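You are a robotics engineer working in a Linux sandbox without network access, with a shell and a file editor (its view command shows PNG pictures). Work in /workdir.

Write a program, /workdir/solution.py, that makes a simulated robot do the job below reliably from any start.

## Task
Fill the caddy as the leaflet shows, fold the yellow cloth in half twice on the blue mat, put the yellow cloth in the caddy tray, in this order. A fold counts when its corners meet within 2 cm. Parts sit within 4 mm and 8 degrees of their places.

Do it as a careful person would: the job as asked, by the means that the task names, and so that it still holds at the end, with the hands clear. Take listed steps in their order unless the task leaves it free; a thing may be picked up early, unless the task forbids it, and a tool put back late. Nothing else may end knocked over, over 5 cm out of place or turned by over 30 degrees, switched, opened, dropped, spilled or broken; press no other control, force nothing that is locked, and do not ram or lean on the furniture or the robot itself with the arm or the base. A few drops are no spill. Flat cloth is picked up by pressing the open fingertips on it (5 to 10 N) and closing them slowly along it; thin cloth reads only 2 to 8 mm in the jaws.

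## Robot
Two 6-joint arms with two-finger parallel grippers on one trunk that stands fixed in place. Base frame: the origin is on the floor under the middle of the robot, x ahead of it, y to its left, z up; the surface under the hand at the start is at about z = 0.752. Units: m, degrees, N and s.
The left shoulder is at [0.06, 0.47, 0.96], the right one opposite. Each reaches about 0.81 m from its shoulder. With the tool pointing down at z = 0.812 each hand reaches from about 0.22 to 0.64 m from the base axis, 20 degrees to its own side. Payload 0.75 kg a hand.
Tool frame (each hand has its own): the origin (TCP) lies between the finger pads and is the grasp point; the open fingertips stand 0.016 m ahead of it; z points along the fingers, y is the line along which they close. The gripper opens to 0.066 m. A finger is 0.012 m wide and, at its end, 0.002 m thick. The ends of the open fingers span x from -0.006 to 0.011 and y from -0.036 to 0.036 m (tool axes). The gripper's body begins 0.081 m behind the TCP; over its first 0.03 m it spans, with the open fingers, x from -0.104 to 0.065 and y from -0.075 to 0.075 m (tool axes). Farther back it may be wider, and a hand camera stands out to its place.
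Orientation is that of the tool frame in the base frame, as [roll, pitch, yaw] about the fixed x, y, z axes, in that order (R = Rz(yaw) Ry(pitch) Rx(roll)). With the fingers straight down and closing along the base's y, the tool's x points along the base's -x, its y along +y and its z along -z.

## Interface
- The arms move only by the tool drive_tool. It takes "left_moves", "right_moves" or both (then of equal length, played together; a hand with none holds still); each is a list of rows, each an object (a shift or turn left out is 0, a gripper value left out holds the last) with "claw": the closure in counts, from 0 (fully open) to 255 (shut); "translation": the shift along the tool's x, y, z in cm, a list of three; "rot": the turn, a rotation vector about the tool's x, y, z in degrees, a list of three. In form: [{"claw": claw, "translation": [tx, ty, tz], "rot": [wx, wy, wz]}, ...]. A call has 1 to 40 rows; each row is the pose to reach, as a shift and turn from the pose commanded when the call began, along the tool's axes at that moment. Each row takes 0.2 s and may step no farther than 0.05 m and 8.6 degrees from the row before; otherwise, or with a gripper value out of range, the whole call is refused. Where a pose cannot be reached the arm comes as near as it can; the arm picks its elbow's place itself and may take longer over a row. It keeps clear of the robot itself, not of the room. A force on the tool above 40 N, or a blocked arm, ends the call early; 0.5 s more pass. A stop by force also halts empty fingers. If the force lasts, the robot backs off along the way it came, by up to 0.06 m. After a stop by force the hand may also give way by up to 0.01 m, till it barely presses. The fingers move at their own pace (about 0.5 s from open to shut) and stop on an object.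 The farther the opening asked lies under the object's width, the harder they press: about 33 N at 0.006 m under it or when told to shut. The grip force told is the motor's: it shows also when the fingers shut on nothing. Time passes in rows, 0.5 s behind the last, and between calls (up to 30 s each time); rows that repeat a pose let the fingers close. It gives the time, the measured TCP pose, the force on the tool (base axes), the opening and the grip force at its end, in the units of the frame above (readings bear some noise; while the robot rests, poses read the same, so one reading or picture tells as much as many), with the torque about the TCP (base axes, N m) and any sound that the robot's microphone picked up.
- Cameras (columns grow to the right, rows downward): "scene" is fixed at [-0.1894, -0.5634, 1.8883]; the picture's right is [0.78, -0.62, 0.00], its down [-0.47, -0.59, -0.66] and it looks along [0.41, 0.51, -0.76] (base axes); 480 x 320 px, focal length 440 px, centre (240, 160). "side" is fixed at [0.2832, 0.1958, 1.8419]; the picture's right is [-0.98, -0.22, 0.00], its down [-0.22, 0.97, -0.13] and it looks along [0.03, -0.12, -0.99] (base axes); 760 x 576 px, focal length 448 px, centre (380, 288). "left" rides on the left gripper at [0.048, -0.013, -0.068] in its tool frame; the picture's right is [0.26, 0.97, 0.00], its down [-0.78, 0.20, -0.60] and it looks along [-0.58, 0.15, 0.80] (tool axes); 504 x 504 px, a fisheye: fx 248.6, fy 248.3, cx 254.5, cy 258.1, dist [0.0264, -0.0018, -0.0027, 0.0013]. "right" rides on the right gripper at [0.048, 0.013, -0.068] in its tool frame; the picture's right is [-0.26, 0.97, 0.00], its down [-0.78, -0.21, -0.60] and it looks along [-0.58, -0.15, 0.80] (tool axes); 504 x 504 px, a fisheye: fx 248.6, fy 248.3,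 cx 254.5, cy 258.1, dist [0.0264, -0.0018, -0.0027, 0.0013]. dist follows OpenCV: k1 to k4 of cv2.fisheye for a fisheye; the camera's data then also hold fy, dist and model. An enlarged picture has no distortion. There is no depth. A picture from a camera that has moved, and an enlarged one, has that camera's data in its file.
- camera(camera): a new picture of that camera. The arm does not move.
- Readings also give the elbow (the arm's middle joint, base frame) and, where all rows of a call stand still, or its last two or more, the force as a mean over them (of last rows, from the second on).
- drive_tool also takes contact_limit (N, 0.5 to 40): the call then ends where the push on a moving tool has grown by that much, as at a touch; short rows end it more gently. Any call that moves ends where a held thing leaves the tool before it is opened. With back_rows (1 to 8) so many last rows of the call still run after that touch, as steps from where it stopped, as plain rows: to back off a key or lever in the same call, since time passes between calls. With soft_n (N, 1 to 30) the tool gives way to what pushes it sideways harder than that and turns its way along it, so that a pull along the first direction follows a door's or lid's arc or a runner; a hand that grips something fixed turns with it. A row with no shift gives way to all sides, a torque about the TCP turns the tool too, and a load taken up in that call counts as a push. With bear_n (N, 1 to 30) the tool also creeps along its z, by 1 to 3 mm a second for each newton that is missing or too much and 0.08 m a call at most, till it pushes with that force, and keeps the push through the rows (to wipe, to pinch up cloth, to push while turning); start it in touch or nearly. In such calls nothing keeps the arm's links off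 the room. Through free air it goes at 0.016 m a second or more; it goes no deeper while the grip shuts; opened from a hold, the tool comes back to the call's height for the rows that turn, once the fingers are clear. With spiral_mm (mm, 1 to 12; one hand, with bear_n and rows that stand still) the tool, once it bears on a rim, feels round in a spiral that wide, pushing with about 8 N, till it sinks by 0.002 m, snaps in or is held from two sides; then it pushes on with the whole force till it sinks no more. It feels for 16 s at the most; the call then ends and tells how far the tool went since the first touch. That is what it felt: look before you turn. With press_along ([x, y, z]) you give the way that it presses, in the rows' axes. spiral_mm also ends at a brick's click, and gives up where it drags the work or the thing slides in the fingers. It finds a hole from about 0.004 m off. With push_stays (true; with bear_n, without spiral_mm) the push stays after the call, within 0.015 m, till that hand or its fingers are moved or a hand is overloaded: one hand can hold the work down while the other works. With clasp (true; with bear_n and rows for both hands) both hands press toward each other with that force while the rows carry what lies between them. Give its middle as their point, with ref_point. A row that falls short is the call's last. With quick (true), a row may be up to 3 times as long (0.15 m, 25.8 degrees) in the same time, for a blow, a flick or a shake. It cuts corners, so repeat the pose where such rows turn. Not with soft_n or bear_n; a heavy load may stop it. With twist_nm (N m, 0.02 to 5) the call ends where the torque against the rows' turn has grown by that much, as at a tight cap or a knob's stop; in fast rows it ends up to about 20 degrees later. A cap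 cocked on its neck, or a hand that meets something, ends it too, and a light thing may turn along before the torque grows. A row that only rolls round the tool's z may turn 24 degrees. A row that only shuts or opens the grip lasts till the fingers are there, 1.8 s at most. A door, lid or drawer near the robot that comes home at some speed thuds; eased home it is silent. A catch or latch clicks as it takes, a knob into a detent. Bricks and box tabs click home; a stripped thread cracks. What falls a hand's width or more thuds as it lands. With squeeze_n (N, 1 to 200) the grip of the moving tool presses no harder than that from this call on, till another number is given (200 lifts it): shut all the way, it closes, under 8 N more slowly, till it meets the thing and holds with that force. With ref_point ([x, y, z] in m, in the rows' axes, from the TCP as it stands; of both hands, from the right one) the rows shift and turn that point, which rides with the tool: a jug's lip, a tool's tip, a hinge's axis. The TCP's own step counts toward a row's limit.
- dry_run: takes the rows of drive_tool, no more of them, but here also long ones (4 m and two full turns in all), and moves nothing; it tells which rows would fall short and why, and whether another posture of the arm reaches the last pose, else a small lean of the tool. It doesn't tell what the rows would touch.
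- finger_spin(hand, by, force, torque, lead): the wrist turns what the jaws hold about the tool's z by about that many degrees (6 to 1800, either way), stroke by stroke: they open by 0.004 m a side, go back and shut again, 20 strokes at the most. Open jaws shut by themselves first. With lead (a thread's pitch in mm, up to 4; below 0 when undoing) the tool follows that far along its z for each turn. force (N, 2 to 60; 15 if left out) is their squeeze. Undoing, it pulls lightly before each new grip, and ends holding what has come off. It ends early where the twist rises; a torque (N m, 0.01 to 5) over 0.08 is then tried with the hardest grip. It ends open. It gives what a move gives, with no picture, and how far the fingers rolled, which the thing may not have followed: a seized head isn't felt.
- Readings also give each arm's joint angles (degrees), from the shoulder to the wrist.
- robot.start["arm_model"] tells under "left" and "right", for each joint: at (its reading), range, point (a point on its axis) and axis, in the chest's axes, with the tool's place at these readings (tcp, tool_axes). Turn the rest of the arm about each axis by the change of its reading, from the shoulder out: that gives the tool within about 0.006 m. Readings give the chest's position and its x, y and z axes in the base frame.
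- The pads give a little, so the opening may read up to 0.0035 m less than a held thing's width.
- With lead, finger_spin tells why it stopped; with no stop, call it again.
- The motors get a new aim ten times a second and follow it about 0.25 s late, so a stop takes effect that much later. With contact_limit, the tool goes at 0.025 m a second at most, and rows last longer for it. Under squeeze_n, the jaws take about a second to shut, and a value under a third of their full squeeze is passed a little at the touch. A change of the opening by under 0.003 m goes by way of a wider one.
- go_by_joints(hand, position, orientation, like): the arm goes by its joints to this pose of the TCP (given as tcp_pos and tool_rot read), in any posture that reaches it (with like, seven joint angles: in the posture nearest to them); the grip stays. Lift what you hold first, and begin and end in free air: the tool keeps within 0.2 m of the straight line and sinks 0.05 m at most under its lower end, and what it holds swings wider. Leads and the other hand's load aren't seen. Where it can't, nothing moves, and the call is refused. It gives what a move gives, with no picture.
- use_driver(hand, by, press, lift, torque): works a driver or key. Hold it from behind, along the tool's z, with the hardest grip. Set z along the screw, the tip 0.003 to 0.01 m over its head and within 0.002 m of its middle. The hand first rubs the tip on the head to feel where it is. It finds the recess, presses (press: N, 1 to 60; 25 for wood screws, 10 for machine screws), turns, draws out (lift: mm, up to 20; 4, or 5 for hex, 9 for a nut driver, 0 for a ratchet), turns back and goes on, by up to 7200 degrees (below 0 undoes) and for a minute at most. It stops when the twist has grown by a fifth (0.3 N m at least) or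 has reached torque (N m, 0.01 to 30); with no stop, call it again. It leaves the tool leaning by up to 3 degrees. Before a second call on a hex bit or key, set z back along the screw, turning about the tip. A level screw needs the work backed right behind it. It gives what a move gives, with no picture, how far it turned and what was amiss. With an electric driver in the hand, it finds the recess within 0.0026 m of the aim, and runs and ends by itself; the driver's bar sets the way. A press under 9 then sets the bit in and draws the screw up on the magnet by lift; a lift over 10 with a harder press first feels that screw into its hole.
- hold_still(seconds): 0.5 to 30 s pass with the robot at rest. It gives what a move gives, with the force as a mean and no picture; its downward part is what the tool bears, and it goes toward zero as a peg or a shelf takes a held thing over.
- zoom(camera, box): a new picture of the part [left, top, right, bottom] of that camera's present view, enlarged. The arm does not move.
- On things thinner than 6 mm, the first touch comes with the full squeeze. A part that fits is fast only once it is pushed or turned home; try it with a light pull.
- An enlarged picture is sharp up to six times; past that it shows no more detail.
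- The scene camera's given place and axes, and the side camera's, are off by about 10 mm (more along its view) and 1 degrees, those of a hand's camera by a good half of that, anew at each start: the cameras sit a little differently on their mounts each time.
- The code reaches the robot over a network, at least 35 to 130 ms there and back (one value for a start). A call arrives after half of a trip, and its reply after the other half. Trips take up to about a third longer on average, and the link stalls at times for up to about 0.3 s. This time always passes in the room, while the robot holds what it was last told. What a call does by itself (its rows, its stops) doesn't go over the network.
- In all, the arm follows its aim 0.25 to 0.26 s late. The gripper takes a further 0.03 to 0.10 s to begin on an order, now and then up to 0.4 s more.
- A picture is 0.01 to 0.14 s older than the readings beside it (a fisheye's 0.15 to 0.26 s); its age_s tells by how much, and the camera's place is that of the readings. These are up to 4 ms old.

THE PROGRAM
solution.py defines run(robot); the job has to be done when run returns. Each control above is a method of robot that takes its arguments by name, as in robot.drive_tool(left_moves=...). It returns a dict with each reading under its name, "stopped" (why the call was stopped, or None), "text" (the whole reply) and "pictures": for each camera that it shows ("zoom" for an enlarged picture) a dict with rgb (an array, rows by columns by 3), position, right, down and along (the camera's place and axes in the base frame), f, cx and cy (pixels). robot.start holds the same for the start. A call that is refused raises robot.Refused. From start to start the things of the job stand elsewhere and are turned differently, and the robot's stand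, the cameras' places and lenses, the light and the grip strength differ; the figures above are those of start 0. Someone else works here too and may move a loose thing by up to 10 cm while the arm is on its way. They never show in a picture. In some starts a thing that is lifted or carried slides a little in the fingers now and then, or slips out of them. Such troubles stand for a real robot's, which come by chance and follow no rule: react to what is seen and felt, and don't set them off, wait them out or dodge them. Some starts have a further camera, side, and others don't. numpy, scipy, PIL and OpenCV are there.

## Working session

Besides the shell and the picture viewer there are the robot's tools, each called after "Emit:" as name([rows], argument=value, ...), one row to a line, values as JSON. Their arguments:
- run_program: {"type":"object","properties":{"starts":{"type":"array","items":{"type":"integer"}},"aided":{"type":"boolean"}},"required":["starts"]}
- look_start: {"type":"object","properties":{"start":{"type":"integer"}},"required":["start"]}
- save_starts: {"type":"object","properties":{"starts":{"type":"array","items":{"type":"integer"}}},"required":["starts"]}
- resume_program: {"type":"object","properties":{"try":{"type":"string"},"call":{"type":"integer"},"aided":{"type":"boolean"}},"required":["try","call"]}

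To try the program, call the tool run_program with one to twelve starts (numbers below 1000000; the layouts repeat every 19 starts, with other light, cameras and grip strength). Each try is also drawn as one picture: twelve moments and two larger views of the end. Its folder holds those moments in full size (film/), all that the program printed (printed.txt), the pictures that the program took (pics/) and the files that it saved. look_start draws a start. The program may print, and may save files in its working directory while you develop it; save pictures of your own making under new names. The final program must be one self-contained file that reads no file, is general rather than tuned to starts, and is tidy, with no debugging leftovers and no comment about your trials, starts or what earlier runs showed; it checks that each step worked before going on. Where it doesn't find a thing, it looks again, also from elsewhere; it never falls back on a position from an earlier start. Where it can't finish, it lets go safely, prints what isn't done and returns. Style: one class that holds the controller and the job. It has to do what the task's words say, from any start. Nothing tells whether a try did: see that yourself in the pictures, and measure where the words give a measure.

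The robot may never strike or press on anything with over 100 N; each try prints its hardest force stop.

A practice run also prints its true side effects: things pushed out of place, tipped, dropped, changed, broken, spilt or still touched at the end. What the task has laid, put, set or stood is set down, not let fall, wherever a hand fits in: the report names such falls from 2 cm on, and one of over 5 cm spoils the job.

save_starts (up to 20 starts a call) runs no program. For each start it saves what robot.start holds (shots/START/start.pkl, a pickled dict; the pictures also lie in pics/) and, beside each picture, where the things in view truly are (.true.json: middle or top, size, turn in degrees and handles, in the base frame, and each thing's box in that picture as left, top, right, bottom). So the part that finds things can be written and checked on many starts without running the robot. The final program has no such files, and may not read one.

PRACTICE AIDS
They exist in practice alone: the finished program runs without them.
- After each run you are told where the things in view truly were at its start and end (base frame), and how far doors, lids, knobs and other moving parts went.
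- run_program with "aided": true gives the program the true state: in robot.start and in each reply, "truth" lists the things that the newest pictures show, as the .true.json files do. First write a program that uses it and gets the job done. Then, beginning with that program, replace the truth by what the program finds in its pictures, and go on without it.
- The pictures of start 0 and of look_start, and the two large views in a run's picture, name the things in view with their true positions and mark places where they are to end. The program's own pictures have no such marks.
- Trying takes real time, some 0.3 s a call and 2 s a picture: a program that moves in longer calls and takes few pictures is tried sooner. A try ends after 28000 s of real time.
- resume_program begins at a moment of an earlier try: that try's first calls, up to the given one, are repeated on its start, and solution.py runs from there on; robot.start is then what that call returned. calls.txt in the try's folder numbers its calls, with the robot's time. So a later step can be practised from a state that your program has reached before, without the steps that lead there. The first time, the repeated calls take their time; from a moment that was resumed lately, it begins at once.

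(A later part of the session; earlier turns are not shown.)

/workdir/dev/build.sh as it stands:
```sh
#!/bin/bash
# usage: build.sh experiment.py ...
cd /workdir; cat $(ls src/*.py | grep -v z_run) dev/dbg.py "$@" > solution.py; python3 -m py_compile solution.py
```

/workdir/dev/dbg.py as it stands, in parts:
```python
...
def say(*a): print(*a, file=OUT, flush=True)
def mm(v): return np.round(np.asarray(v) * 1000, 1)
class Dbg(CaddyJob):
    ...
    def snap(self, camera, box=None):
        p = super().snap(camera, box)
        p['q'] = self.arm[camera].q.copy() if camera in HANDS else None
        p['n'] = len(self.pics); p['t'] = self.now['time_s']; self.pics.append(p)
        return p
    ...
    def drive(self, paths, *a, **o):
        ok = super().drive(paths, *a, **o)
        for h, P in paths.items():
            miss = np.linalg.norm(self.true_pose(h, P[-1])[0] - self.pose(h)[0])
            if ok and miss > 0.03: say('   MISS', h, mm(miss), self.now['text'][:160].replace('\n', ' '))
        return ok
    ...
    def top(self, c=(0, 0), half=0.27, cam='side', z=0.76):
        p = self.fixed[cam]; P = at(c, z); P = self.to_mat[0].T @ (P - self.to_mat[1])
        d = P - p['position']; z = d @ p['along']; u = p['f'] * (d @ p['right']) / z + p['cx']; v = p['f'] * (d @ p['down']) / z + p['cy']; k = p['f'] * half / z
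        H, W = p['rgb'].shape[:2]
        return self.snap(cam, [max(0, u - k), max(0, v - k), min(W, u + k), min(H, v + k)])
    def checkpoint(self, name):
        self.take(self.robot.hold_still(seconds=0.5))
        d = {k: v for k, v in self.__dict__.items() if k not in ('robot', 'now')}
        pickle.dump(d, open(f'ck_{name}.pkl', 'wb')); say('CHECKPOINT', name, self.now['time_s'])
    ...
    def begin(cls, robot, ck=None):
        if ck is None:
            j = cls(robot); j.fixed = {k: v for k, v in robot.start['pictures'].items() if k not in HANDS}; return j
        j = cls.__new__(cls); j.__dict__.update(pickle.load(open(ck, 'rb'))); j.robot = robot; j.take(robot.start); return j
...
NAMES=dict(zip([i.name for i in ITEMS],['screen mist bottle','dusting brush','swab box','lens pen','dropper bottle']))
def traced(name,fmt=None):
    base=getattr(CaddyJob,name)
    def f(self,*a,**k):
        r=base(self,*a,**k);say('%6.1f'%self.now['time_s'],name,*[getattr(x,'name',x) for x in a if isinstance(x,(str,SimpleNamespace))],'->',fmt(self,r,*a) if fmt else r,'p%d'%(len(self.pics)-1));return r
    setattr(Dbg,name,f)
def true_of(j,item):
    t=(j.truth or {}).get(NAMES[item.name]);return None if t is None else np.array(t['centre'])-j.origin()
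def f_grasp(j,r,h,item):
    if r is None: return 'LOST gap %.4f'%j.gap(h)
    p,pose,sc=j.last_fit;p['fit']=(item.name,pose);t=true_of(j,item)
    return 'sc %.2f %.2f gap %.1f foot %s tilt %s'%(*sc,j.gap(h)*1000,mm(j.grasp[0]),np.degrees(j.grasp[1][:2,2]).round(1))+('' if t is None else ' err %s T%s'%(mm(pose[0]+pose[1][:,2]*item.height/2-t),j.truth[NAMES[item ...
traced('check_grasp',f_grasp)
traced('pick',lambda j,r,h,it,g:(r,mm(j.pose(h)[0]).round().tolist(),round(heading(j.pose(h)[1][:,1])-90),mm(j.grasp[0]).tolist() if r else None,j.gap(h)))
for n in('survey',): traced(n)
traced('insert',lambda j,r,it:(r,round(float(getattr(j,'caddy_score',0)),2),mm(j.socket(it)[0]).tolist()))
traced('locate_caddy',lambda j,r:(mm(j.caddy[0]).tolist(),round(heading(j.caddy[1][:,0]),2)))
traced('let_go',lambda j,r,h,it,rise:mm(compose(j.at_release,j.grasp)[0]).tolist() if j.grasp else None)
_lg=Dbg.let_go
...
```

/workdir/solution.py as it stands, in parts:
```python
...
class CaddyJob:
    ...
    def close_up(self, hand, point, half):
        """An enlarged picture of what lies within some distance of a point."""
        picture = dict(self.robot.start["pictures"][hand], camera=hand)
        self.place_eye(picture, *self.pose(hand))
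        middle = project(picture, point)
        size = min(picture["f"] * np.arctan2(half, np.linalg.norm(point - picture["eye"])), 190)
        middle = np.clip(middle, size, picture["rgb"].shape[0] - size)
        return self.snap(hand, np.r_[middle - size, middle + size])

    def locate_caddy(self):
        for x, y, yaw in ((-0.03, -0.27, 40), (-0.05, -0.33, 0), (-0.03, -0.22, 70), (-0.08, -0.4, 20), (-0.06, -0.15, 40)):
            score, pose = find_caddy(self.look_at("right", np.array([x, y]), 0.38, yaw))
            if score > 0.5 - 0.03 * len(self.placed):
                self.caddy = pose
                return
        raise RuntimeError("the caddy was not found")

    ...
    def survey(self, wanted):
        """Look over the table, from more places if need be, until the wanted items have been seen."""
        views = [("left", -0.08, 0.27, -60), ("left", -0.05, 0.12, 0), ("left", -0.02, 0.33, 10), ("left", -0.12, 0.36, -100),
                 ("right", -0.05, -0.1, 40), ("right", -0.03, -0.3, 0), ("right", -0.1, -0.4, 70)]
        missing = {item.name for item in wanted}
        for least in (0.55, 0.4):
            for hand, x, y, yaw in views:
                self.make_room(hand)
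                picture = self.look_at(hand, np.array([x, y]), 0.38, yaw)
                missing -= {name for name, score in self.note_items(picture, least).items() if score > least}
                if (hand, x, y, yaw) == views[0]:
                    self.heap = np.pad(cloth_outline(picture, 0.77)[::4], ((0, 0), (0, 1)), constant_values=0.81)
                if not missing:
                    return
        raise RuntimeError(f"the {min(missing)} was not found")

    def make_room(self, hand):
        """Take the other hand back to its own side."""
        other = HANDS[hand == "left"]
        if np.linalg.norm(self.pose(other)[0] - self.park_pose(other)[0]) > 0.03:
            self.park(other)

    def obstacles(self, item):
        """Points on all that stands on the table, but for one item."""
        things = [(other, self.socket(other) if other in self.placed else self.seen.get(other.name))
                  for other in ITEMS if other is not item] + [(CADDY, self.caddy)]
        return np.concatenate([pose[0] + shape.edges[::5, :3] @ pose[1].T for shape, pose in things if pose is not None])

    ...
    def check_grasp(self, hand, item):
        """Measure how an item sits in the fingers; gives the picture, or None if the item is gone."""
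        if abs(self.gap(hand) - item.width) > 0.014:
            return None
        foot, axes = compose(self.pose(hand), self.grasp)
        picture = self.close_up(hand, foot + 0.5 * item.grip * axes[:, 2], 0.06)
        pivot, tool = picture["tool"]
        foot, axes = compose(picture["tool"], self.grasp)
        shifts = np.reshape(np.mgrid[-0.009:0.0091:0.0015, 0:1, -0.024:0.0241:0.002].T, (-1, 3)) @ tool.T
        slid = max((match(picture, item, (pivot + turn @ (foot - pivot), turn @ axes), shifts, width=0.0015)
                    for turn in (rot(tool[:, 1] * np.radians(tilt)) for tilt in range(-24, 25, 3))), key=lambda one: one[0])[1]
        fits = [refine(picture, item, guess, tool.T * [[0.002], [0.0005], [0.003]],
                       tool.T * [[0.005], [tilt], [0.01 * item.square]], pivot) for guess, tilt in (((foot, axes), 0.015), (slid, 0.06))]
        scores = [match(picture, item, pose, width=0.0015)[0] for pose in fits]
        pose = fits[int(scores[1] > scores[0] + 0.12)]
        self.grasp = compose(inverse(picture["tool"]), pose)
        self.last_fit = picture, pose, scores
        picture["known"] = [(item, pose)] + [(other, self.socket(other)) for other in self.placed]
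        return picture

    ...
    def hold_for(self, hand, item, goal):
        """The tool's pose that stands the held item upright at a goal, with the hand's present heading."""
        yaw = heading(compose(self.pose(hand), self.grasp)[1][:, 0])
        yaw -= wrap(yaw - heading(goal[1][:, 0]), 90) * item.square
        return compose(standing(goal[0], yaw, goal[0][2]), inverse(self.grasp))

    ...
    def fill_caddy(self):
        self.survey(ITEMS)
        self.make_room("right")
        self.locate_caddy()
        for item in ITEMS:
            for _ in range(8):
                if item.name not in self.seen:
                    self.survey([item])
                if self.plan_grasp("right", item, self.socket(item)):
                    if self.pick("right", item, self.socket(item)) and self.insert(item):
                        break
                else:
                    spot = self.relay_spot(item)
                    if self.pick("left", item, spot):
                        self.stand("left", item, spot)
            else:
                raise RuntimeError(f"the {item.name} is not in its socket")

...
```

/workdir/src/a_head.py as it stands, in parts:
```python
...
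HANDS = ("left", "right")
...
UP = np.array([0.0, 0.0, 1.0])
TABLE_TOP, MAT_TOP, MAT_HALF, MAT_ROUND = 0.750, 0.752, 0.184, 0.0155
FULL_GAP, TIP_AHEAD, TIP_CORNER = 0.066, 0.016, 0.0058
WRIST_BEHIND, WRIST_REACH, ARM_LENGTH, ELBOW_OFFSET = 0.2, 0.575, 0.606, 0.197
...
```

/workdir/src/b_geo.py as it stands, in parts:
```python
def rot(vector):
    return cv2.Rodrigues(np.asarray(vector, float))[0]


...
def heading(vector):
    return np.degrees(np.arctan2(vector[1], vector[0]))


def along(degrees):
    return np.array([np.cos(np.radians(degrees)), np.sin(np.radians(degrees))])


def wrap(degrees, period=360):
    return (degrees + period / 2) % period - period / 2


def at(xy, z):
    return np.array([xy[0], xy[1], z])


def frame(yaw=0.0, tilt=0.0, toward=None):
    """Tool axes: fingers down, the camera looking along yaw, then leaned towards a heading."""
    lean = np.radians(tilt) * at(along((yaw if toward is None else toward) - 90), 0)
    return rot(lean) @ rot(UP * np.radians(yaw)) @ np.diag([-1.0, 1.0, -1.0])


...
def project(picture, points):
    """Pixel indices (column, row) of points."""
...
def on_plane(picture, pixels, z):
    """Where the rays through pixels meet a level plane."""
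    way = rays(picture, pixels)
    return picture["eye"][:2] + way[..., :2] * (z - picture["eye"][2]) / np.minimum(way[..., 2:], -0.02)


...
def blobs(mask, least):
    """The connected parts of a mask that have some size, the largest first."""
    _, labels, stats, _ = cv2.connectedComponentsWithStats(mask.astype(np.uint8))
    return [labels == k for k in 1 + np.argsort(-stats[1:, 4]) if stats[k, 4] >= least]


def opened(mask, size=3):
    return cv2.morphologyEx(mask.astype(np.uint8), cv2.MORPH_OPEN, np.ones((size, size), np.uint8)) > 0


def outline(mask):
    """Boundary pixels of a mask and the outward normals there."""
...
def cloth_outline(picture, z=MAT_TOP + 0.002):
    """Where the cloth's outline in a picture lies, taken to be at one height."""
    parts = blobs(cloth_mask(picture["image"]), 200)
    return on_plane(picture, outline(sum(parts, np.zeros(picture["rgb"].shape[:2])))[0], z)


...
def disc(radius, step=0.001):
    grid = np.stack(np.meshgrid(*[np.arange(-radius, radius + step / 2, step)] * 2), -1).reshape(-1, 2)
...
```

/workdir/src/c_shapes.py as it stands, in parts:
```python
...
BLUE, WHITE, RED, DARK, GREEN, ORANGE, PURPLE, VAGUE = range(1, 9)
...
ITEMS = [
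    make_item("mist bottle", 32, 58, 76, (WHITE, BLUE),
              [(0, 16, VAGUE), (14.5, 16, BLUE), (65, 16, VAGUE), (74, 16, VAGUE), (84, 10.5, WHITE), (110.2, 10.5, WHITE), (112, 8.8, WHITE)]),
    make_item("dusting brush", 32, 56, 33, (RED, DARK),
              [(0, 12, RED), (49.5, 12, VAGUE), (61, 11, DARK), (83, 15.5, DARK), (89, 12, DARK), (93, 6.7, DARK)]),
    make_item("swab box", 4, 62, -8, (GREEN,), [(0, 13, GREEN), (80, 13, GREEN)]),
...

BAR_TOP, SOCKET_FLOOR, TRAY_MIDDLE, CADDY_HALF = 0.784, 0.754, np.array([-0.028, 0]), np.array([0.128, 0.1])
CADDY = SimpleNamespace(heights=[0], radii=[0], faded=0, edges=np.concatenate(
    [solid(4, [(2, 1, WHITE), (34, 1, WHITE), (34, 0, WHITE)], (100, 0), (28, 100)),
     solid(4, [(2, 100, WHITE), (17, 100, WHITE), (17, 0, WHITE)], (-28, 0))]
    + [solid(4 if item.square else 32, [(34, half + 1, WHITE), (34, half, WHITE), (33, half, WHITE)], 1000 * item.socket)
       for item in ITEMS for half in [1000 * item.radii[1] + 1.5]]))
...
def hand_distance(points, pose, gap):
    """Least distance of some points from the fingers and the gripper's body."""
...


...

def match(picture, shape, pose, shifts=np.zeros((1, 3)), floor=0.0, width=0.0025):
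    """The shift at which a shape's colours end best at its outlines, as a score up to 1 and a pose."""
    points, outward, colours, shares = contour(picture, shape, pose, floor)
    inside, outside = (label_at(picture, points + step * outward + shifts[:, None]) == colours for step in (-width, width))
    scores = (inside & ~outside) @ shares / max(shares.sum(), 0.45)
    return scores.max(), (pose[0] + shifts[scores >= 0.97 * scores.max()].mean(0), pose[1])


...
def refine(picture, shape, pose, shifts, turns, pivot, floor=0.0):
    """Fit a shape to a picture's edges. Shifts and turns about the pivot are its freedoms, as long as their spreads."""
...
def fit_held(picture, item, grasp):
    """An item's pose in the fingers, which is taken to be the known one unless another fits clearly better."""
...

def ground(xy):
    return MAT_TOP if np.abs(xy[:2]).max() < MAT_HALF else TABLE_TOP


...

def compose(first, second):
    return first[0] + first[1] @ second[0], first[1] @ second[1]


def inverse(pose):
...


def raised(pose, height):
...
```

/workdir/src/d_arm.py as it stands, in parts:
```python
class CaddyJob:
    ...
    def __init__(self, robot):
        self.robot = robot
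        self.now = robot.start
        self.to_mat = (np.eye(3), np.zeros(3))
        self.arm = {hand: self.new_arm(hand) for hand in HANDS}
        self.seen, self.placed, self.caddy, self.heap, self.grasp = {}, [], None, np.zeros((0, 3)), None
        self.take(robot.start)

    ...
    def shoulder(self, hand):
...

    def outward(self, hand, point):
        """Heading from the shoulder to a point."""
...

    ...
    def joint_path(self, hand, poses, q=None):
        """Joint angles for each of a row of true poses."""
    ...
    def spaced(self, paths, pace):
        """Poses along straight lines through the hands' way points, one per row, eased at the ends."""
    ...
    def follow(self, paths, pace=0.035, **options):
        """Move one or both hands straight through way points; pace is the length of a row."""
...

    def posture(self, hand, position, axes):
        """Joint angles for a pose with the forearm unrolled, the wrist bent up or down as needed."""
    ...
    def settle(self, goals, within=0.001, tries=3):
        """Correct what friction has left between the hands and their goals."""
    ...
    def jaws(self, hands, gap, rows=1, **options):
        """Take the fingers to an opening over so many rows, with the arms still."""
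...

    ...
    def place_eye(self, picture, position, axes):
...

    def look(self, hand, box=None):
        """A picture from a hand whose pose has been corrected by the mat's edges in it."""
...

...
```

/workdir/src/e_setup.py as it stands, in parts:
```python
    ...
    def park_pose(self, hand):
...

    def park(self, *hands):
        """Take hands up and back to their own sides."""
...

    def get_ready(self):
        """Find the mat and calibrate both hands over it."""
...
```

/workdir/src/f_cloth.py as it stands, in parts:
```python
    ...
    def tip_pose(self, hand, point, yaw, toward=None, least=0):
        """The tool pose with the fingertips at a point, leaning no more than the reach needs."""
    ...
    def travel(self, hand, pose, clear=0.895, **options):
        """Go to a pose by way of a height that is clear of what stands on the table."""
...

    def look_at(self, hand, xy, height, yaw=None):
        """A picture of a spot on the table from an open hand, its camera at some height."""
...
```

```bash
cd /workdir; python3 - <<'E'
s=open('src/c_shapes.py').read()
s=s.replace('''def match(picture, shape, pose, shifts=np.zeros((1, 3)), floor=0.0, width=0.0025):''','''def match(picture, shape, pose, shifts=np.zeros((1, 3)), floor=0.0, width=0.0025, least=0.45):''').replace("max(shares.sum(), 0.45)","max(shares.sum(), least)")
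old=s[s.index("def ground("):s.index("def compose(")]
new='''def ground(xy, caddy=None):
    """The height of what a thing rests on at a place."""
    if caddy is not None:
        local = (xy[:2] - caddy[0][:2]) @ caddy[1][:2, :2]
        if (np.abs(local) < CADDY_HALF).all():
            return BAR_TOP if local[0] > BAR_FRONT else SOCKET_FLOOR
    return MAT_TOP if np.abs(xy[:2]).max() < MAT_HALF else TABLE_TOP


def standing(xy, yaw, z):
    return at(xy, z), rot(UP * np.radians(yaw))


def lying(item, xy, yaw, z, height):
    """An item on its side, its x axis upward and its top towards a heading, with some height of it over a place."""
    axes = rot(UP * np.radians(yaw + 180)) @ rot([0, -np.pi / 2, 0])
    return at(xy, z + item.width / 2) - height * axes[:, 2], axes


def is_upright(pose):
    return pose[1][2, 2] > 0.9


def level_shifts(radius, step):
    return np.pad(disc(radius, step), ((0, 0), (0, 1)))


def fit_resting(picture, item, guesses, radius=0.012):
    """The best of some poses of an item on the table, fitted to a picture, with its score."""
    shifts = level_shifts(radius, radius / 6)
    score, pose = max((match(picture, item, guess, shifts) for guess in guesses), key=lambda found: found[0])
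    if score > 0.25:
        pose = refine(picture, item, pose, 0.005 * np.eye(3)[:2], UP * 0.2 * (item.square or not is_upright(pose)),
                      pose[0] + pose[1][:, 2] * item.height / 2)
        score = match(picture, item, pose)[0]
    return score, pose


def find_item(picture, item, caddy):
    """Search a picture for an item, standing or lying; gives its score and pose."""
    upright, fallen = [], []
    for colour, height in item.keys.items():
        for blob in blobs(opened(picture["labels"] == colour, 2), 12)[:8]:
            pixel = np.mean(np.nonzero(blob), 1)[::-1]
            xy = on_plane(picture, pixel, TABLE_TOP + height)
            area = blob.sum() * (np.linalg.norm(at(xy, TABLE_TOP + height) - picture["eye"]) / picture["f"]) ** 2
            if not 4e-5 < area < 0.006 or np.abs(xy).max() > 0.62:
                continue
            for z in (TABLE_TOP, BAR_TOP):
                xy = on_plane(picture, pixel, z + height)
                if z == TABLE_TOP or ground(xy, caddy) == z:
                    upright.append([standing(xy, yaw, max(z, min(ground(xy, caddy), SOCKET_FLOOR)))
                                    for yaw in range(0, 90, 15 if item.square else 90)])
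            xy = on_plane(picture, pixel, TABLE_TOP + item.radius)
            fallen.append([lying(item, xy, yaw, min(ground(xy, caddy), SOCKET_FLOOR), height) for yaw in range(0, 360, 12)])
    found = [fit_resting(picture, item, guesses, 0.018) for guesses in upright]
    if not any(score > 0.8 for score, _ in found):
        found += [fit_resting(picture, item, guesses) for guesses in fallen]
    return max(found, key=lambda one: one[0], default=(0.0, None))


def fit_caddy(picture, guesses, radius, least=0.45):
    shifts = level_shifts(radius, radius / 6)
    pose = max((match(picture, CADDY, guess, shifts, width=0.003) for guess in guesses), key=lambda found: found[0])[1]
    pose = refine(picture, CADDY, pose, 0.005 * np.eye(3)[:2], UP * 0.03, pose[0] + 0.1 * pose[1][:, 0])
    return match(picture, CADDY, pose, least=least)[0], pose


def find_caddy(picture):
    """Search a picture for the caddy; gives its score and pose."""
    guesses = []
    white = cv2.morphologyEx((picture["labels"] == WHITE).astype(np.uint8), cv2.MORPH_CLOSE, np.ones((5, 5)))
    for blob in blobs(opened(white, 5), 2000):
        middle, size, angle = cv2.minAreaRect(on_plane(picture, outline(blob)[0], TABLE_TOP + 0.02).astype(np.float32))
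        if 0.15 < min(size) and max(size) < 0.34:
            guesses += [standing(middle, angle + turn + nudge, TABLE_TOP) for turn in range(0, 360, 90) for nudge in (-3, 0, 3)]
    return fit_caddy(picture, guesses, 0.021) if guesses else (0.0, None)


def turned(pose, degrees):
    return pose[0], rot(UP * np.radians(degrees)) @ pose[1]


'''
s=s.replace(old,new).replace("BAR_TOP, SOCKET_FLOOR, TRAY_MIDDLE, CADDY_HALF = 0.784, 0.754, np.array([-0.028, 0]), np.array([0.128, 0.1])","BAR_TOP, BAR_FRONT, SOCKET_FLOOR = 0.784, 0.072, 0.754\nTRAY_MIDDLE, CADDY_HALF = np.array([-0.028, 0]), np.array([0.128, 0.1])")
open('src/c_shapes.py','w').write(s)
s=open('src/d_arm.py').read()
s=s.replace("self.seen, self.placed, self.caddy, self.heap, self.grasp = {}, [], None, np.zeros((0, 3)), None","self.seen, self.placed, self.caddy, self.grasp = {}, [], None, None\n        self.heap = np.zeros((0, 3))")
open('src/d_arm.py','w').write(s)
E
cat > src/g_items.py <<'E'

    # Finding the caddy and the items

    def close_up(self, hand, point, half):
        """An enlarged picture of what lies within some distance of a point."""
        picture = dict(self.robot.start["pictures"][hand], camera=hand)
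        self.place_eye(picture, *self.pose(hand))
        size = min(picture["f"] * np.arctan2(half, np.linalg.norm(point - picture["eye"])), 190)
        middle = np.clip(project(picture, point), size, picture["rgb"].shape[0] - size)
        return self.snap(hand, np.r_[middle - size, middle + size])

    def make_room(self, hand):
        """Take the other hand back to its own side."""
        other = HANDS[hand == "left"]
        if np.linalg.norm(self.pose(other)[0] - self.park_pose(other)[0]) > 0.03:
            self.park(other)

    def socket(self, item):
        origin, axes = self.caddy
        return at(origin[:2] + axes[:2, :2] @ item.socket, SOCKET_FLOOR), axes

    def locate_caddy(self):
        self.make_room("right")
        for x, y, yaw in ((-0.03, -0.27, 40), (-0.05, -0.33, 0), (-0.03, -0.22, 70), (-0.08, -0.4, 20), (-0.06, -0.15, 40)):
            picture = self.look_at("right", np.array([x, y]), 0.38, yaw)
            score, pose = find_caddy(picture)
            if self.caddy is not None:
                guesses = [turned(self.caddy, yaw) for yaw in range(-9, 10, 3)]
                score, pose = max((score, pose), fit_caddy(picture, guesses, 0.024), key=lambda one: one[0])
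            if score > 0.5 - 0.03 * len(self.placed):
                self.caddy = pose
                return picture
        raise RuntimeError("the caddy was not found")

    def in_socket(self, picture, item):
        """Whether a picture shows an item standing at the bottom of its socket."""
        socket = self.socket(item)
        shifts = np.concatenate([level_shifts(0.003, 0.0015) + height * UP for height in np.arange(-0.002, 0.032, 0.002)])
        score, pose = match(picture, item, socket, shifts, BAR_TOP, 0.002, 0.3)
        return score > 0.3 and match(picture, item, socket, level_shifts(0.003, 0.001), BAR_TOP, 0.002, 0.3)[0] > 0.85 * score

    def note_items(self, picture, least=0.55):
        """Note where a picture shows the loose items; gives the names of those that it shows."""
        found = {item.name: find_item(picture, item, self.caddy) for item in ITEMS if item not in self.placed}
        found = {name: pose for name, (score, pose) in found.items() if score > least}
        self.seen.update(found)
        return set(found)

    def survey(self, wanted, near=None):
        """Look over the table, first near a place and then from more sides, until the wanted items have been seen."""
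        views = [("left", -0.08, 0.27, -60), ("left", -0.05, 0.12, 0), ("left", -0.02, 0.33, 10), ("left", -0.12, 0.36, -100),
                 ("right", -0.05, -0.1, 40), ("right", -0.03, -0.3, 0), ("right", -0.1, -0.4, 70), ("right", 0.08, -0.3, 90)]
        if near is not None:
            views.sort(key=lambda view: np.linalg.norm(view[1:3] - near[:2]))
        missing = {item.name for item in wanted}
        for least in (0.55, 0.38):
            for hand, x, y, yaw in views:
                self.make_room(hand)
                picture = self.look_at(hand, np.array([x, y]), 0.38, yaw)
                missing -= self.note_items(picture, least)
                if hand == "left" and y > 0.2:
                    self.heap = np.pad(cloth_outline(picture, 0.765)[::4], ((0, 0), (0, 1)), constant_values=0.79)
                if not missing:
                    return
        raise RuntimeError(f"the {min(missing)} was not found")

    def obstacles(self, item, caddy=True):
        """Points on all that stands on the table, but for one item."""
        things = [(other, self.socket(other) if other in self.placed else self.seen.get(other.name))
                  for other in ITEMS if other is not item] + [(CADDY, self.caddy)] * caddy
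        return np.concatenate([np.ones((1, 3))] + [pose[0] + shape.edges[::5, :3] @ pose[1].T
                                                   for shape, pose in things if pose is not None])

    # Planning how to hold an item

    def reaches(self, hand, pose, reach=0.59):
        if np.linalg.norm(pose[0] - WRIST_BEHIND * pose[1][:, 2] - self.shoulder(hand)) > reach:
            return False
        try:
            q = self.posture(hand, *pose)
        except RuntimeError:
            return False
        return q[4] > 0.2 and abs(q[5]) < 2.6

    def best_hold(self, hand, item, pose, grasp, gap, lift=0.05):
        """The tool's pose that holds an item at a place with the most room round the hand, and that room."""
        points, options = self.obstacles(item), [(-1, None, -1)]
        for turn in np.arange(0, 360 if is_upright(pose) else 1, 90 if item.square else 15):
            hold = compose(turned(pose, turn), inverse(grasp))
            twist = abs(wrap(heading(hold[1][:, 1]) - 90 - self.outward(hand, pose[0])))
            if twist < 135 and self.reaches(hand, hold) and self.reaches(hand, raised(hold, lift), 0.595):
                room = hand_distance(points, hold, gap)
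                options.append((min(room, 0.014) - 2.5e-5 * twist, hold, room))
        return max(options, key=lambda option: option[0])[1:]

    def grasp_of(self, item, tilt):
        """An item's pose in the tool's axes. A steep tilt is for one that lies, so the fingertips stay off the table."""
        axes, lean = frame(0, tilt), np.radians(90 - abs(tilt))
        back = TIP_AHEAD - (item.width / 2 - 0.002 - 0.006 * np.sin(lean)) / np.cos(lean) if abs(tilt) > 45 else 0
        return inverse((min(item.grip, 0.05 if abs(tilt) == 90 else 1) * UP - back * axes[:, 2], axes))

    def plan_grasp(self, hand, item, goal):
        """How a hand can take an item so as to leave it at a goal: the tool's pose, its opening and the grasp."""
        pose = self.seen[item.name]
        tilts = range(0, 25, 3) if is_upright(pose) else (55, -50) if is_upright(goal) else (-90, 90)
        for least, spare in ((0.005, 0.022), (0.003, 0.014), (0.0005, 0.009)):
            for tilt in tilts:
                grasp, gap = self.grasp_of(item, tilt), 2 * item.radius + spare
                first, last = ((p[0], p[1] * [-1, -1, 1]) if tilt > 45 and not is_upright(p) else p for p in (pose, goal))
                hold, room = self.best_hold(hand, item, first, grasp, gap, 0.07)
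                if room > least and self.best_hold(hand, item, last, grasp, item.width + 0.008)[1] > least:
                    return hold, gap, grasp
        return None

    def free_spot(self, item, hands=HANDS):
        """A free place on the mat within easy reach of some hands."""
        spots = disc(0.22, 0.01)
        spots = spots[np.abs(spots).max(1) < MAT_HALF - 0.035]
        room = np.linalg.norm(spots[:, None] - np.r_[self.obstacles(item), self.heap][:, :2], axis=-1).min(1)
        far = np.max([np.linalg.norm(spots - self.shoulder(hand)[:2], axis=1) for hand in hands], 0)
        wide = 0.07 if is_upright(self.seen.get(item.name, self.caddy)) else 0.11
        return spots[np.argmin(far + 5 * np.maximum(wide - room, 0))]

    def next_step(self, item):
        """The hand that is to move an item next, and where to."""
        pose, yaw = self.seen[item.name], heading(self.caddy[1][:, 0])
        relay = standing(self.free_spot(item), yaw, MAT_TOP)
        nearest = sorted(HANDS, key=lambda hand: np.linalg.norm(pose[0] - self.shoulder(hand)))
        steps = [("right", self.socket(item))] * bool(is_upright(pose)) + [(hand, relay) for hand in nearest]
        if not is_upright(pose):
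            steps += [(hand, lying(item, relay[0], self.outward(hand, relay[0]) + 180, MAT_TOP, 0.05)) for hand in nearest]
        for hand, goal in steps:
            if self.plan_grasp(hand, item, goal):
                return hand, goal
        return None, None

    # Moving items

    def aim_at(self, hand, item, goal):
        """Go over an item and look at it closely, following it if it has been moved; tells if it is there."""
        for _ in range(3):
            pose, plan = self.seen[item.name], self.plan_grasp(hand, item, goal)
            if plan is None:
                return False
            middle = pose[0] + 0.55 * item.height * pose[1][:, 2]
            if is_upright(pose):
                self.travel(hand, raised(plan[0], item.height - item.grip + TIP_AHEAD + 0.012), gap=plan[1], rest=2)
                picture = self.look(hand)
            else:
                picture = self.look_at(hand, middle[:2], 0.22)
            self.note_items(picture)
            if np.linalg.norm(self.seen[item.name][0] - pose[0]) < 0.006:
                score, pose = fit_resting(self.close_up(hand, middle, 0.06), item, [self.seen[item.name]])
                self.seen[item.name] = pose
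                if score < 0.36:
                    del self.seen[item.name]
                return score >= 0.36
        return False

    def pick(self, hand, item, goal):
        """Take an item; tells if it is held."""
        self.make_room(hand)
        plan = self.aim_at(hand, item, goal) and self.plan_grasp(hand, item, goal)
        if not plan:
            return False
        hold, gap, self.grasp = plan
        pose = self.seen.pop(item.name)
        above = raised(hold, item.height - item.grip + TIP_AHEAD + 0.008 if is_upright(pose) else 0.04)
        self.travel(hand, above, gap=gap, rest=1)
        self.settle({hand: above}, 0.002)
        self.follow({hand: [hold]}, pace=0.015, rest=1)
        self.settle({hand: hold}, tries=2)
        self.jaws([hand], 0, rows=5)
        self.jaws([hand], 0, rows=2)
        if abs(self.gap(hand) - item.width) > 0.006:
            self.let_go(hand, item)
            return False
        self.grasp = compose(inverse(self.pose(hand)), pose)[0] * [1, 0, 1], self.grasp[1]
        return True

    def let_go(self, hand, item):
        """Open the fingers and lift them clear of an item."""
        self.jaws([hand], max(2 * item.radius + 0.008, self.gap(hand) + 0.004), rows=4)
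        position, axes = self.pose(hand)
        height = item.height - item.grip + TIP_AHEAD + 0.012
        for back in (0, 0.02, 0.04):
            end = position + height * UP - at(back * along(self.outward(hand, position)), 0), axes
            if self.reaches(hand, end, 0.597):
                break
        self.follow({hand: [(position + height * 0.7 * UP, axes), end]}, pace=0.015, rest=1)

    def check_grasp(self, hand, item):
        """Measure how an item sits in the fingers; gives the picture, or None if the item is gone."""
        if self.gap(hand) < 0.005:
            return None
        foot, axes = compose(self.pose(hand), self.grasp)
        picture = self.close_up(hand, foot + 0.5 * item.grip * axes[:, 2], 0.06)
        if self.grasp[1][0, 2] < 0.6:
            self.last_fit = picture, fit_held(picture, item, self.grasp)
            self.grasp = self.last_fit[1][1]
        picture["known"] = [(item, compose(picture["tool"], self.grasp))] + [(other, self.socket(other)) for other in self.placed]
        return picture

    def carried_room(self, item, pose, points):
        """The room round the hand and the item in it, which may slide some way down."""
        foot, axes = compose(pose, self.grasp)
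        spine = foot + np.linspace(0, item.height, 5)[:, None] * axes[:, 2]
        high = points[points[:, 2] > spine[:, 2].min() - 0.03]
        beside = np.linalg.norm(high[:, None, :2] - spine[:, :2], axis=-1).min(initial=1) - item.radius * (1.4 if item.square else 1)
        return min(beside, hand_distance(points, pose, item.width))

    def bring(self, hand, item, end):
        """Carry the held item to a pose of the tool, low over the table and round what stands there."""
        start, points = self.pose(hand), np.r_[self.obstacles(item, caddy=False), self.heap]
        low = start[0][2] + 0.018 + 0.02 * (ground(start[0], self.caddy) == SOCKET_FLOOR)
        bends = (start[0] + end[0])[:2] / 2 + disc(0.27, 0.03)
        bends = bends[(bends[:, 0] > min(start[0][0], -0.17)) & (bends[:, 0] < 0.15) & (bends[:, 1] < max(start[0][1], 0.4))]
        lengths = sum(np.linalg.norm(bends - pose[0][:2], axis=1) ** 1.05 for pose in (start, end))
        for z in (max(low, end[0][2]), start[0][2] + 0.15):
            first, last = (at(start[0], z), start[1]), (at(end[0], z), end[1])
            least = min(0.015, *(self.carried_room(item, pose, points) - 0.0015 for pose in (first, last)))
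            for bend in bends[np.argsort(lengths)[:120]]:
                way = [first, (at(bend, z), start[1]), last]
                if all(self.reaches(hand, pose, 0.597) for pose in way) and all(
                        self.carried_room(item, pose, points) > least
                        for pose in self.spaced({hand: way}, 0.012)[hand] if pose[0][2] > z - 0.002):
                    return self.follow({hand: way + [end]}, pace=0.025, rest=2)
        return self.follow({hand: [raised(start, 0.02), end]}, pace=0.02, rest=2)

    def hold_for(self, hand, item, goal):
        """The tool's pose that stands the held item upright at a goal, with the hand's present heading."""
        yaw = heading(compose(self.pose(hand), self.grasp)[1][:, 0])
        yaw -= wrap(yaw - heading(goal[1][:, 0]), 90) * item.square
        return compose(standing(goal[0], yaw, goal[0][2]), inverse(self.grasp))

    def put_down(self, hand, item, goal):
        """Set the held item down on the mat."""
        if not is_upright(goal) and compose(self.pose(hand), self.grasp)[1][2, 0] < 0:
            goal = goal[0], goal[1] * [-1, -1, 1]
        hold = self.best_hold(hand, item, goal, self.grasp, item.width + 0.008, 0.02)[0]
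        if hold is None:
            raise RuntimeError(f"the {item.name} cannot be set down")
        if not is_upright(compose(self.pose(hand), self.grasp)):
            self.follow({hand: [raised(self.pose(hand), 0.06)]}, pace=0.02)
        self.bring(hand, item, raised(hold, 0.018 + 0.02 * (abs(self.grasp[1][0, 2]) > 0.6)))
        if is_upright(goal) and self.check_grasp(hand, item):
            hold = self.hold_for(hand, item, goal)
        if self.gap(hand) < 0.005:
            return
        self.follow({hand: [raised(hold, 0.005)]}, pace=0.008, rest=1)
        self.settle({hand: raised(hold, 0.005)}, 0.002, 2)
        self.drive({hand: self.joint_path(hand, [raised(hold, height) for height in (0.003, 0.001, 0, 0, 0)])},
                   pushes=[0, 0, 0.5, 1, 1])
        self.seen[item.name] = goal
        self.let_go(hand, item)

    def enter_socket(self, item):
        """Carry the item in the right hand over the tray to its socket and start it in; gives the tool's final pose."""
        hand, depth = "right", BAR_TOP - SOCKET_FLOOR
        hold = self.best_hold(hand, item, self.socket(item), self.grasp, item.width + 0.008)[0]
        if hold is None:
            return None
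        self.bring(hand, item, (hold[0] + (depth + 0.011) * UP - 0.07 * self.caddy[1][:, 0], hold[1]))
        for nudge in [None, 0, 0] + [0.0018 * along(yaw) for yaw in (0, 120, 240, 60, 180, 300)]:
            if np.ndim(nudge) == 0:
                picture = self.check_grasp(hand, item)
                if picture is None:
                    return None
                score, pose = fit_caddy(picture, [self.caddy], 0.006, 0.08)
                self.caddy_score = score
                if score < 0.35:
                    return None
                self.caddy = pose
            hold = self.hold_for(hand, item, self.socket(item))
            if not self.reaches(hand, raised(hold, depth + 0.008), 0.598) or hand_distance(self.obstacles(item), hold, item.width) < 0:
                return None
            if nudge is None:
                self.follow({hand: [(at(self.pose(hand)[0], hold[0][2] + depth + 0.009), hold[1]), raised(hold, depth + 0.008)]}, pace=0.02, rest=2)
                continue
            aim = hold[0] + at(nudge * np.ones(2), 0), hold[1]
            self.follow({hand: [raised(aim, depth + 0.004)]}, pace=0.008, rest=1)
            self.settle({hand: raised(aim, depth + 0.003)}, 0.0008)
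            self.follow({hand: [raised(aim, depth - 0.008)]}, pace=0.003, rest=2)
            if self.pose(hand)[0][2] - hold[0][2] < depth - 0.004:
                return hold
            self.follow({hand: [raised(aim, depth + 0.004)]}, pace=0.008, rest=2)
        return None

    def insert(self, item):
        """Set the item in the right hand into its socket, or else back on the mat, and look at the outcome."""
        hand, hold = "right", self.enter_socket(item)
        if hold is not None:
            self.follow({hand: [hold]}, pace=0.006, rest=1)
            self.drive({hand: self.joint_path(hand, [hold] * 3)}, pushes=[1, 2, 2])
            self.let_go(hand, item)
            if self.in_socket(self.close_up(hand, self.socket(item)[0] + 0.6 * item.height * UP, 0.06), item):
                return True
        elif self.gap(hand) > 0.005:
            self.put_down(hand, item, standing(self.free_spot(item), heading(self.caddy[1][:, 0]), MAT_TOP))
        return self.in_socket(self.locate_caddy(), item)

    def fill_caddy(self):
        """Bring the items into their sockets in the leaflet's order; the left hand passes them on by way of the mat."""
        self.locate_caddy()
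        self.survey(ITEMS)
        for item in ITEMS:
            hand = "left"
            for _ in range(12):
                if item.name not in self.seen:
                    self.survey([item], self.pose(hand)[0])
                hand, goal = self.next_step(item)
                if hand is None:
                    del self.seen[item.name]
                    hand = "left"
                elif not self.pick(hand, item, goal):
                    continue
                elif goal[0][2] != SOCKET_FLOOR:
                    self.put_down(hand, item, goal)
                elif self.insert(item):
                    self.placed.append(item)
                    break
            else:
                raise RuntimeError(f"the {item.name} is not in its socket")
E
python3 - <<'E'
s=open('dev/dbg.py').read()
old=s[s.index("def f_grasp"):s.index("traced('check_grasp'")]
new='''def f_grasp(j,r,h,item):
    if r is None: return 'LOST gap %.4f'%j.gap(h)
    p=r;pose=p['known'][0][1];sc=j.last_fit[1][0] if j.last_fit[0] is p else -1;p['fit']=(item.name,pose);t=true_of(j,item)
    return 'sc %.2f gap %.1f foot %s tilt %s'%(sc,j.gap(h)*1000,mm(j.grasp[0]),np.degrees(j.grasp[1][:2,2]).round(1))+('' if t is None else ' err %s T%s'%(mm(pose[0]+pose[1][:,2]*item.height/2-t),j.truth[NAMES[item.name]]['tilt']))
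Dbg.last_fit=(None,)
traced('in_socket');traced('next_step',lambda j,r,it:(r[0],r[1] and mm(r[1][0]).round().tolist(),'from',mm(j.seen[it.name][0]).round().tolist(),'up' if is_upright(j.seen[it.name]) else 'LYING'))
traced('enter_socket',lambda j,r,it:r is not None)
'''
s=s.replace(old,new).replace("lambda j,r,h,it,rise:","lambda j,r,h,it:")
open('dev/dbg.py','w').write(s)
E
cat > dev/e22.py <<'E'
def topple(j,item,yaw):
    P=j.seen[item.name][0];h=min(HANDS,key=lambda h:np.linalg.norm(P-j.shoulder(h)));j.make_room(h);d=at(along(yaw),0)
    a=j.tip_pose(h,P-0.03*d+UP*(item.height-0.012),j.outward(h,P));j.travel(h,a,gap=0);j.follow({h:[(a[0]+0.06*d,a[1])]},pace=0.015,rest=4);j.follow({h:[raised(j.pose(h),0.08)]})
    del j.seen[item.name];say('TOPPLED',item.name,yaw)
_pd=Dbg.put_down
done=set();RNG=np.random.default_rng(int(time.time()*1e3)%100000)
def pd(j,h,item,goal):
    _pd(j,h,item,goal)
    if item.name not in done and item.name in j.seen: done.add(item.name);topple(j,item,int(RNG.uniform(-110,110)))
Dbg.put_down=pd
def experiment(j):
    j.get_ready();j.fill_caddy();j.park(*HANDS);j.top((0.03,-0.31),0.14);j.checkpoint('filled')
E
dev/build.sh dev/e22.py
```

```text
(no output)
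```

Emit:
run_program(starts=[1,4,7], aided=true)

```text
start 1: the program ran to its end; ended at 464 s after 206 calls; force stops 0; side effects: none; picture: runs/027_start1/film.png
truly, at the start (base frame, m): screen mist bottle middle [0.451, 0.297, 0.806], turned -11.0 degrees; dusting brush middle [0.399, 0.148, 0.798], turned -103.0 degrees; swab box middle [0.361, 0.344, 0.79], turned 110.0 degrees; lens pen middle [0.292, 0.3, 0.796], turned -77.0 degrees; dropper bottle middle [0.359, 0.263, 0.793], turned -81.0 degrees; yellow cloth middle [0.555, 0.356, 0.767], its own corners [[0.454, 0.421, 0.751], [0.464, 0.313, 0.751], [0.621, 0.26, 0.751], [0.623, 0.382, 0.805]], 30% lying open; blue mat top [0.47, 0.04, 0.752], turned -90.0 degrees; caddy tray top [0.405, -0.27, 0.754], turned -90.0 degrees; cleaning caddy middle [0.433, -0.27, 0.767], turned -90.0 degrees
truly, at the end (base frame, m): screen mist bottle middle [0.327, 0.003, 0.768], turned 30.0 degrees; dusting brush middle [0.399, 0.148, 0.798], turned -103.0 degrees; swab box middle [0.361, 0.344, 0.79], turned 110.0 degrees; lens pen middle [0.292, 0.3, 0.796], turned -77.0 degrees; dropper bottle middle [0.359, 0.263, 0.793], turned -81.0 degrees; yellow cloth middle [0.555, 0.356, 0.767], its own corners [[0.454, 0.422, 0.751], [0.464, 0.313, 0.751], [0.621, 0.26, 0.751], [0.624, 0.382, 0.806]], 30% lying open; blue mat top [0.47, 0.04, 0.752], turned -90.0 degrees; caddy tray top [0.405, -0.27, 0.754], turned -90.0 degrees; cleaning caddy middle [0.433, -0.27, 0.767], turned -90.0 degrees
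EXC

start 4: the program ran to its end; ended at 486 s after 229 calls; force stops 0; side effects: none; picture: runs/027_start4/film.png
truly, at the start (base frame, m): screen mist bottle middle [0.397, 0.139, 0.808], turned -129.0 degrees; dusting brush middle [0.408, 0.43, 0.796], turned 9.0 degrees; swab box middle [0.342, 0.28, 0.79], turned -170.0 degrees; lens pen middle [0.348, 0.427, 0.796], turned -99.0 degrees; dropper bottle middle [0.309, 0.351, 0.793], turned 77.0 degrees; yellow cloth middle [0.568, 0.377, 0.768], its own corners [[0.455, 0.386, 0.757], [0.493, 0.346, 0.751], [0.642, 0.327, 0.751], [0.588, 0.479, 0.774]], 28% lying open; blue mat top [0.47, 0.04, 0.752], turned -90.0 degrees; caddy tray top [0.405, -0.27, 0.754], turned -90.0 degrees; cleaning caddy middle [0.433, -0.27, 0.767], turned -90.0 degrees
truly, at the end (base frame, m): screen mist bottle middle [0.327, -0.002, 0.768], turned 151.0 degrees; dusting brush middle [0.408, 0.43, 0.796], turned 9.0 degrees; swab box middle [0.342, 0.28, 0.79], turned -170.0 degrees; lens pen middle [0.348, 0.427, 0.796], turned -99.0 degrees; dropper bottle middle [0.309, 0.351, 0.793], turned 77.0 degrees; yellow cloth middle [0.568, 0.377, 0.768], its own corners [[0.455, 0.386, 0.757], [0.493, 0.346, 0.751], [0.642, 0.327, 0.751], [0.588, 0.479, 0.774]], 28% lying open; blue mat top [0.47, 0.04, 0.752], turned -90.0 degrees; caddy tray top [0.405, -0.27, 0.754], turned -90.0 degrees; cleaning caddy middle [0.433, -0.27, 0.767], turned -90.0 degrees
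EXC

start 7: the program ran to its end; ended at 533 s after 245 calls; force stops 0; side effects: none; picture: runs/027_start7/film.png
truly, at the start (base frame, m): screen mist bottle middle [0.328, 0.137, 0.808], turned -43.0 degrees; dusting brush middle [0.274, 0.294, 0.796], turned -72.0 degrees; swab box middle [0.334, 0.259, 0.79], turned -111.0 degrees; lens pen middle [0.464, 0.374, 0.796], turned -89.0 degrees; dropper bottle middle [0.396, 0.298, 0.793], turned 156.0 degrees; yellow cloth middle [0.565, 0.364, 0.767], its own corners [[0.459, 0.415, 0.759], [0.502, 0.349, 0.751], [0.641, 0.293, 0.751], [0.637, 0.472, 0.751]], 27% lying open; blue mat top [0.47, 0.04, 0.752], turned -90.0 degrees; caddy tray top [0.405, -0.27, 0.754], turned -90.0 degrees; cleaning caddy middle [0.433, -0.27, 0.767], turned -90.0 degrees
truly, at the end (base frame, m): screen mist bottle middle [0.532, -0.195, 0.81], turned -74.0 degrees; dusting brush middle [0.332, -0.003, 0.766], turned 29.0 degrees; swab box middle [0.334, 0.259, 0.79], turned -111.0 degrees; lens pen middle [0.464, 0.374, 0.796], turned -89.0 degrees; dropper bottle middle [0.396, 0.298, 0.793], turned 156.0 degrees; yellow cloth middle [0.565, 0.364, 0.767], its own corners [[0.459, 0.415, 0.759], [0.502, 0.349, 0.751], [0.641, 0.293, 0.751], [0.637, 0.472, 0.751]], 27% lying open; blue mat top [0.47, 0.04, 0.752], turned -90.0 degrees; caddy tray top [0.405, -0.27, 0.754], turned -90.0 degrees; cleaning caddy middle [0.433, -0.27, 0.767], turned -90.0 degrees
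EXC
```

```bash
cd /workdir; for s in 1 7; do echo == $s; grep -vE '^ *[~^]|look|File' runs/027_start$s/out.txt | cut -c1-140 | head -$((s==1?16:34)); done
```

```text
== 1
  19.2 locate_caddy -> ([-36.7, -308.8, 750.0], np.float64(-0.13)) p5
  23.7 survey -> None p6
  23.7 next_step mist bottle -> ('left', [-140.0, -40.0, 752.0], 'from', [-19.0, 255.0, 750.0], 'up') p6
  38.6 pick left mist bottle -> (True, [-20.0, 256.0, 807.0], -30, [-1.9, -0.0, 56.9], 0.0306) p8
  43.0 check_grasp left mist bottle -> sc 1.04 gap 30.6 foot [-1.5  0.2 57. ] tilt [ 0.6 -0. ] err [-1.3 -0.6  0.6] T0 p9
  51.5 let_go left mist bottle -> [-139.9, -39.1, 752.6] p9
TOPPLED mist bottle 43
  70.0 survey -> None p11
  70.0 next_step mist bottle -> ('left', [-116.0, -94.0, 768.0], 'from', [-127.0, -30.0, 768.0], 'LYING') p11
  88.9 pick left mist bottle -> (True, [-87.0, 0.0, 772.0], -138, [-49.7, -0.0, 3.3], 0.03) p13
 102.8 let_go left mist bottle -> [-116.1, -93.2, 768.2] p13
 102.8 next_step mist bottle -> ('right', [-115.0, -7.0, 768.0], 'from', [-116.0, -94.0, 768.0], 'LYING') p13
 125.2 pick right mist bottle -> (True, [-140.0, -51.0, 769.0], -61, [-49.1, -0.0, 1.5], 0.0286) p15
 141.7 let_go right mist bottle -> [-114.3, -7.7, 767.5] p15
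 141.7 next_step mist bottle -> ('left', [-116.0, -84.0, 768.0], 'from', [-115.0, -7.0, 768.0], 'LYING') p15
 160.7 pick left mist bottle -> (True, [-137.0, -52.0, 769.0], 60, [-49.5, -0.0, 1.1], 0.0284) p17
== 7
  19.4 locate_caddy -> ([-36.3, -308.8, 750.0], np.float64(-0.24)) p5
  40.2 survey -> None p9
  40.2 next_step mist bottle -> ('right', [64.0, -233.0, 754.0], 'from', [-142.0, 95.0, 752.0], 'up') p9
  62.0 pick right mist bottle -> (True, [-140.0, 98.0, 814.0], 60, [26.5, 0.0, 55.5], 0.0306) p11
  66.8 check_grasp right mist bottle -> sc 1.08 gap 30.6 foot [25.  -0.2 55.4] tilt [-23.2  -0.1] err [ 0.8  1.2 -0.7] T1 p12
  70.1 check_grasp right mist bottle -> sc 1.07 gap 30.6 foot [25.1 -0.1 55.5] tilt [-23.4  -0.2] err [ 0.4  1.3 -0.3] T0 p13
  78.5 enter_socket mist bottle -> True p13
  86.5 let_go right mist bottle -> [62.8, -234.1, 753.4] p13
  86.5 in_socket mist bottle -> True p14
  86.5 insert mist bottle -> (True, 0.66, [63.0, -233.4, 754.0]) p14
  86.5 next_step dusting brush -> ('left', [-140.0, -40.0, 752.0], 'from', [-196.0, 251.0, 750.0], 'up') p14
 103.0 pick left dusting brush -> (True, [-193.0, 250.0, 809.0], -46, [2.9, 0.0, 58.9], 0.0226) p16
 107.1 check_grasp left dusting brush -> sc 1.08 gap 22.6 foot [ 3.9  0.  58.1] tilt [-0.7  0.1] err [ 0.4 -0.4  1.3] T1 p17
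 114.7 let_go left dusting brush -> [-140.4, -40.4, 753.1] p17
TOPPLED dusting brush 2
 126.5 survey -> None p18
 126.5 next_step dusting brush -> ('left', [-116.0, -84.0, 764.0], 'from', [-130.0, -38.0, 764.0], 'LYING') p18
 148.3 pick left dusting brush -> (True, [-80.0, -29.0, 770.0], -170, [-50.1, 0.0, 5.7], 0.0221) p20
 165.8 let_go left dusting brush -> [-116.1, -83.1, 764.2] p20
 165.8 next_step dusting brush -> ('right', [-115.0, 3.0, 764.0], 'from', [-116.0, -84.0, 764.0], 'LYING') p20
 185.7 pick right dusting brush -> (True, [-140.0, -39.0, 770.0], -61, [-50.0, -0.0, 5.3], 0.0212) p22
 201.3 let_go right dusting brush -> [-114.4, 3.0, 763.8] p22
 201.3 next_step dusting brush -> ('left', [-116.0, -84.0, 764.0], 'from', [-115.0, 3.0, 764.0], 'LYING') p22
 221.1 pick left dusting brush -> (True, [-139.0, -41.0, 769.0], 60, [-49.3, 0.0, 5.5], 0.0212) p24
 235.9 let_go left dusting brush -> [-116.7, -84.7, 762.4] p24
 235.9 next_step dusting brush -> ('right', [-115.0, 3.0, 764.0], 'from', [-116.0, -84.0, 764.0], 'LYING') p24
 255.6 pick right dusting brush -> (True, [-140.0, -39.0, 770.0], -62, [-50.8, -0.0, 6.3], 0.0215) p26
 271.3 let_go right dusting brush -> [-115.1, 4.0, 763.5] p26
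 271.3 next_step dusting brush -> ('left', [-116.0, -84.0, 764.0], 'from', [-115.0, 3.0, 764.0], 'LYING') p26
 293.9 pick left dusting brush -> (True, [-138.0, -40.0, 770.0], 61, [-49.2, 0.0, 6.3], 0.0223) p28
 308.7 let_go left dusting brush -> [-114.7, -85.4, 763.8] p28
 308.7 next_step dusting brush -> ('right', [-115.0, 3.0, 764.0], 'from', [-116.0, -84.0, 764.0], 'LYING') p28
 328.8 pick right dusting brush -> (True, [-138.0, -39.0, 770.0], -62, [-50.4, -0.0, 6.0], 0.0215) p30
 344.6 let_go right dusting brush -> [-115.3, 3.5, 763.5] p30
```

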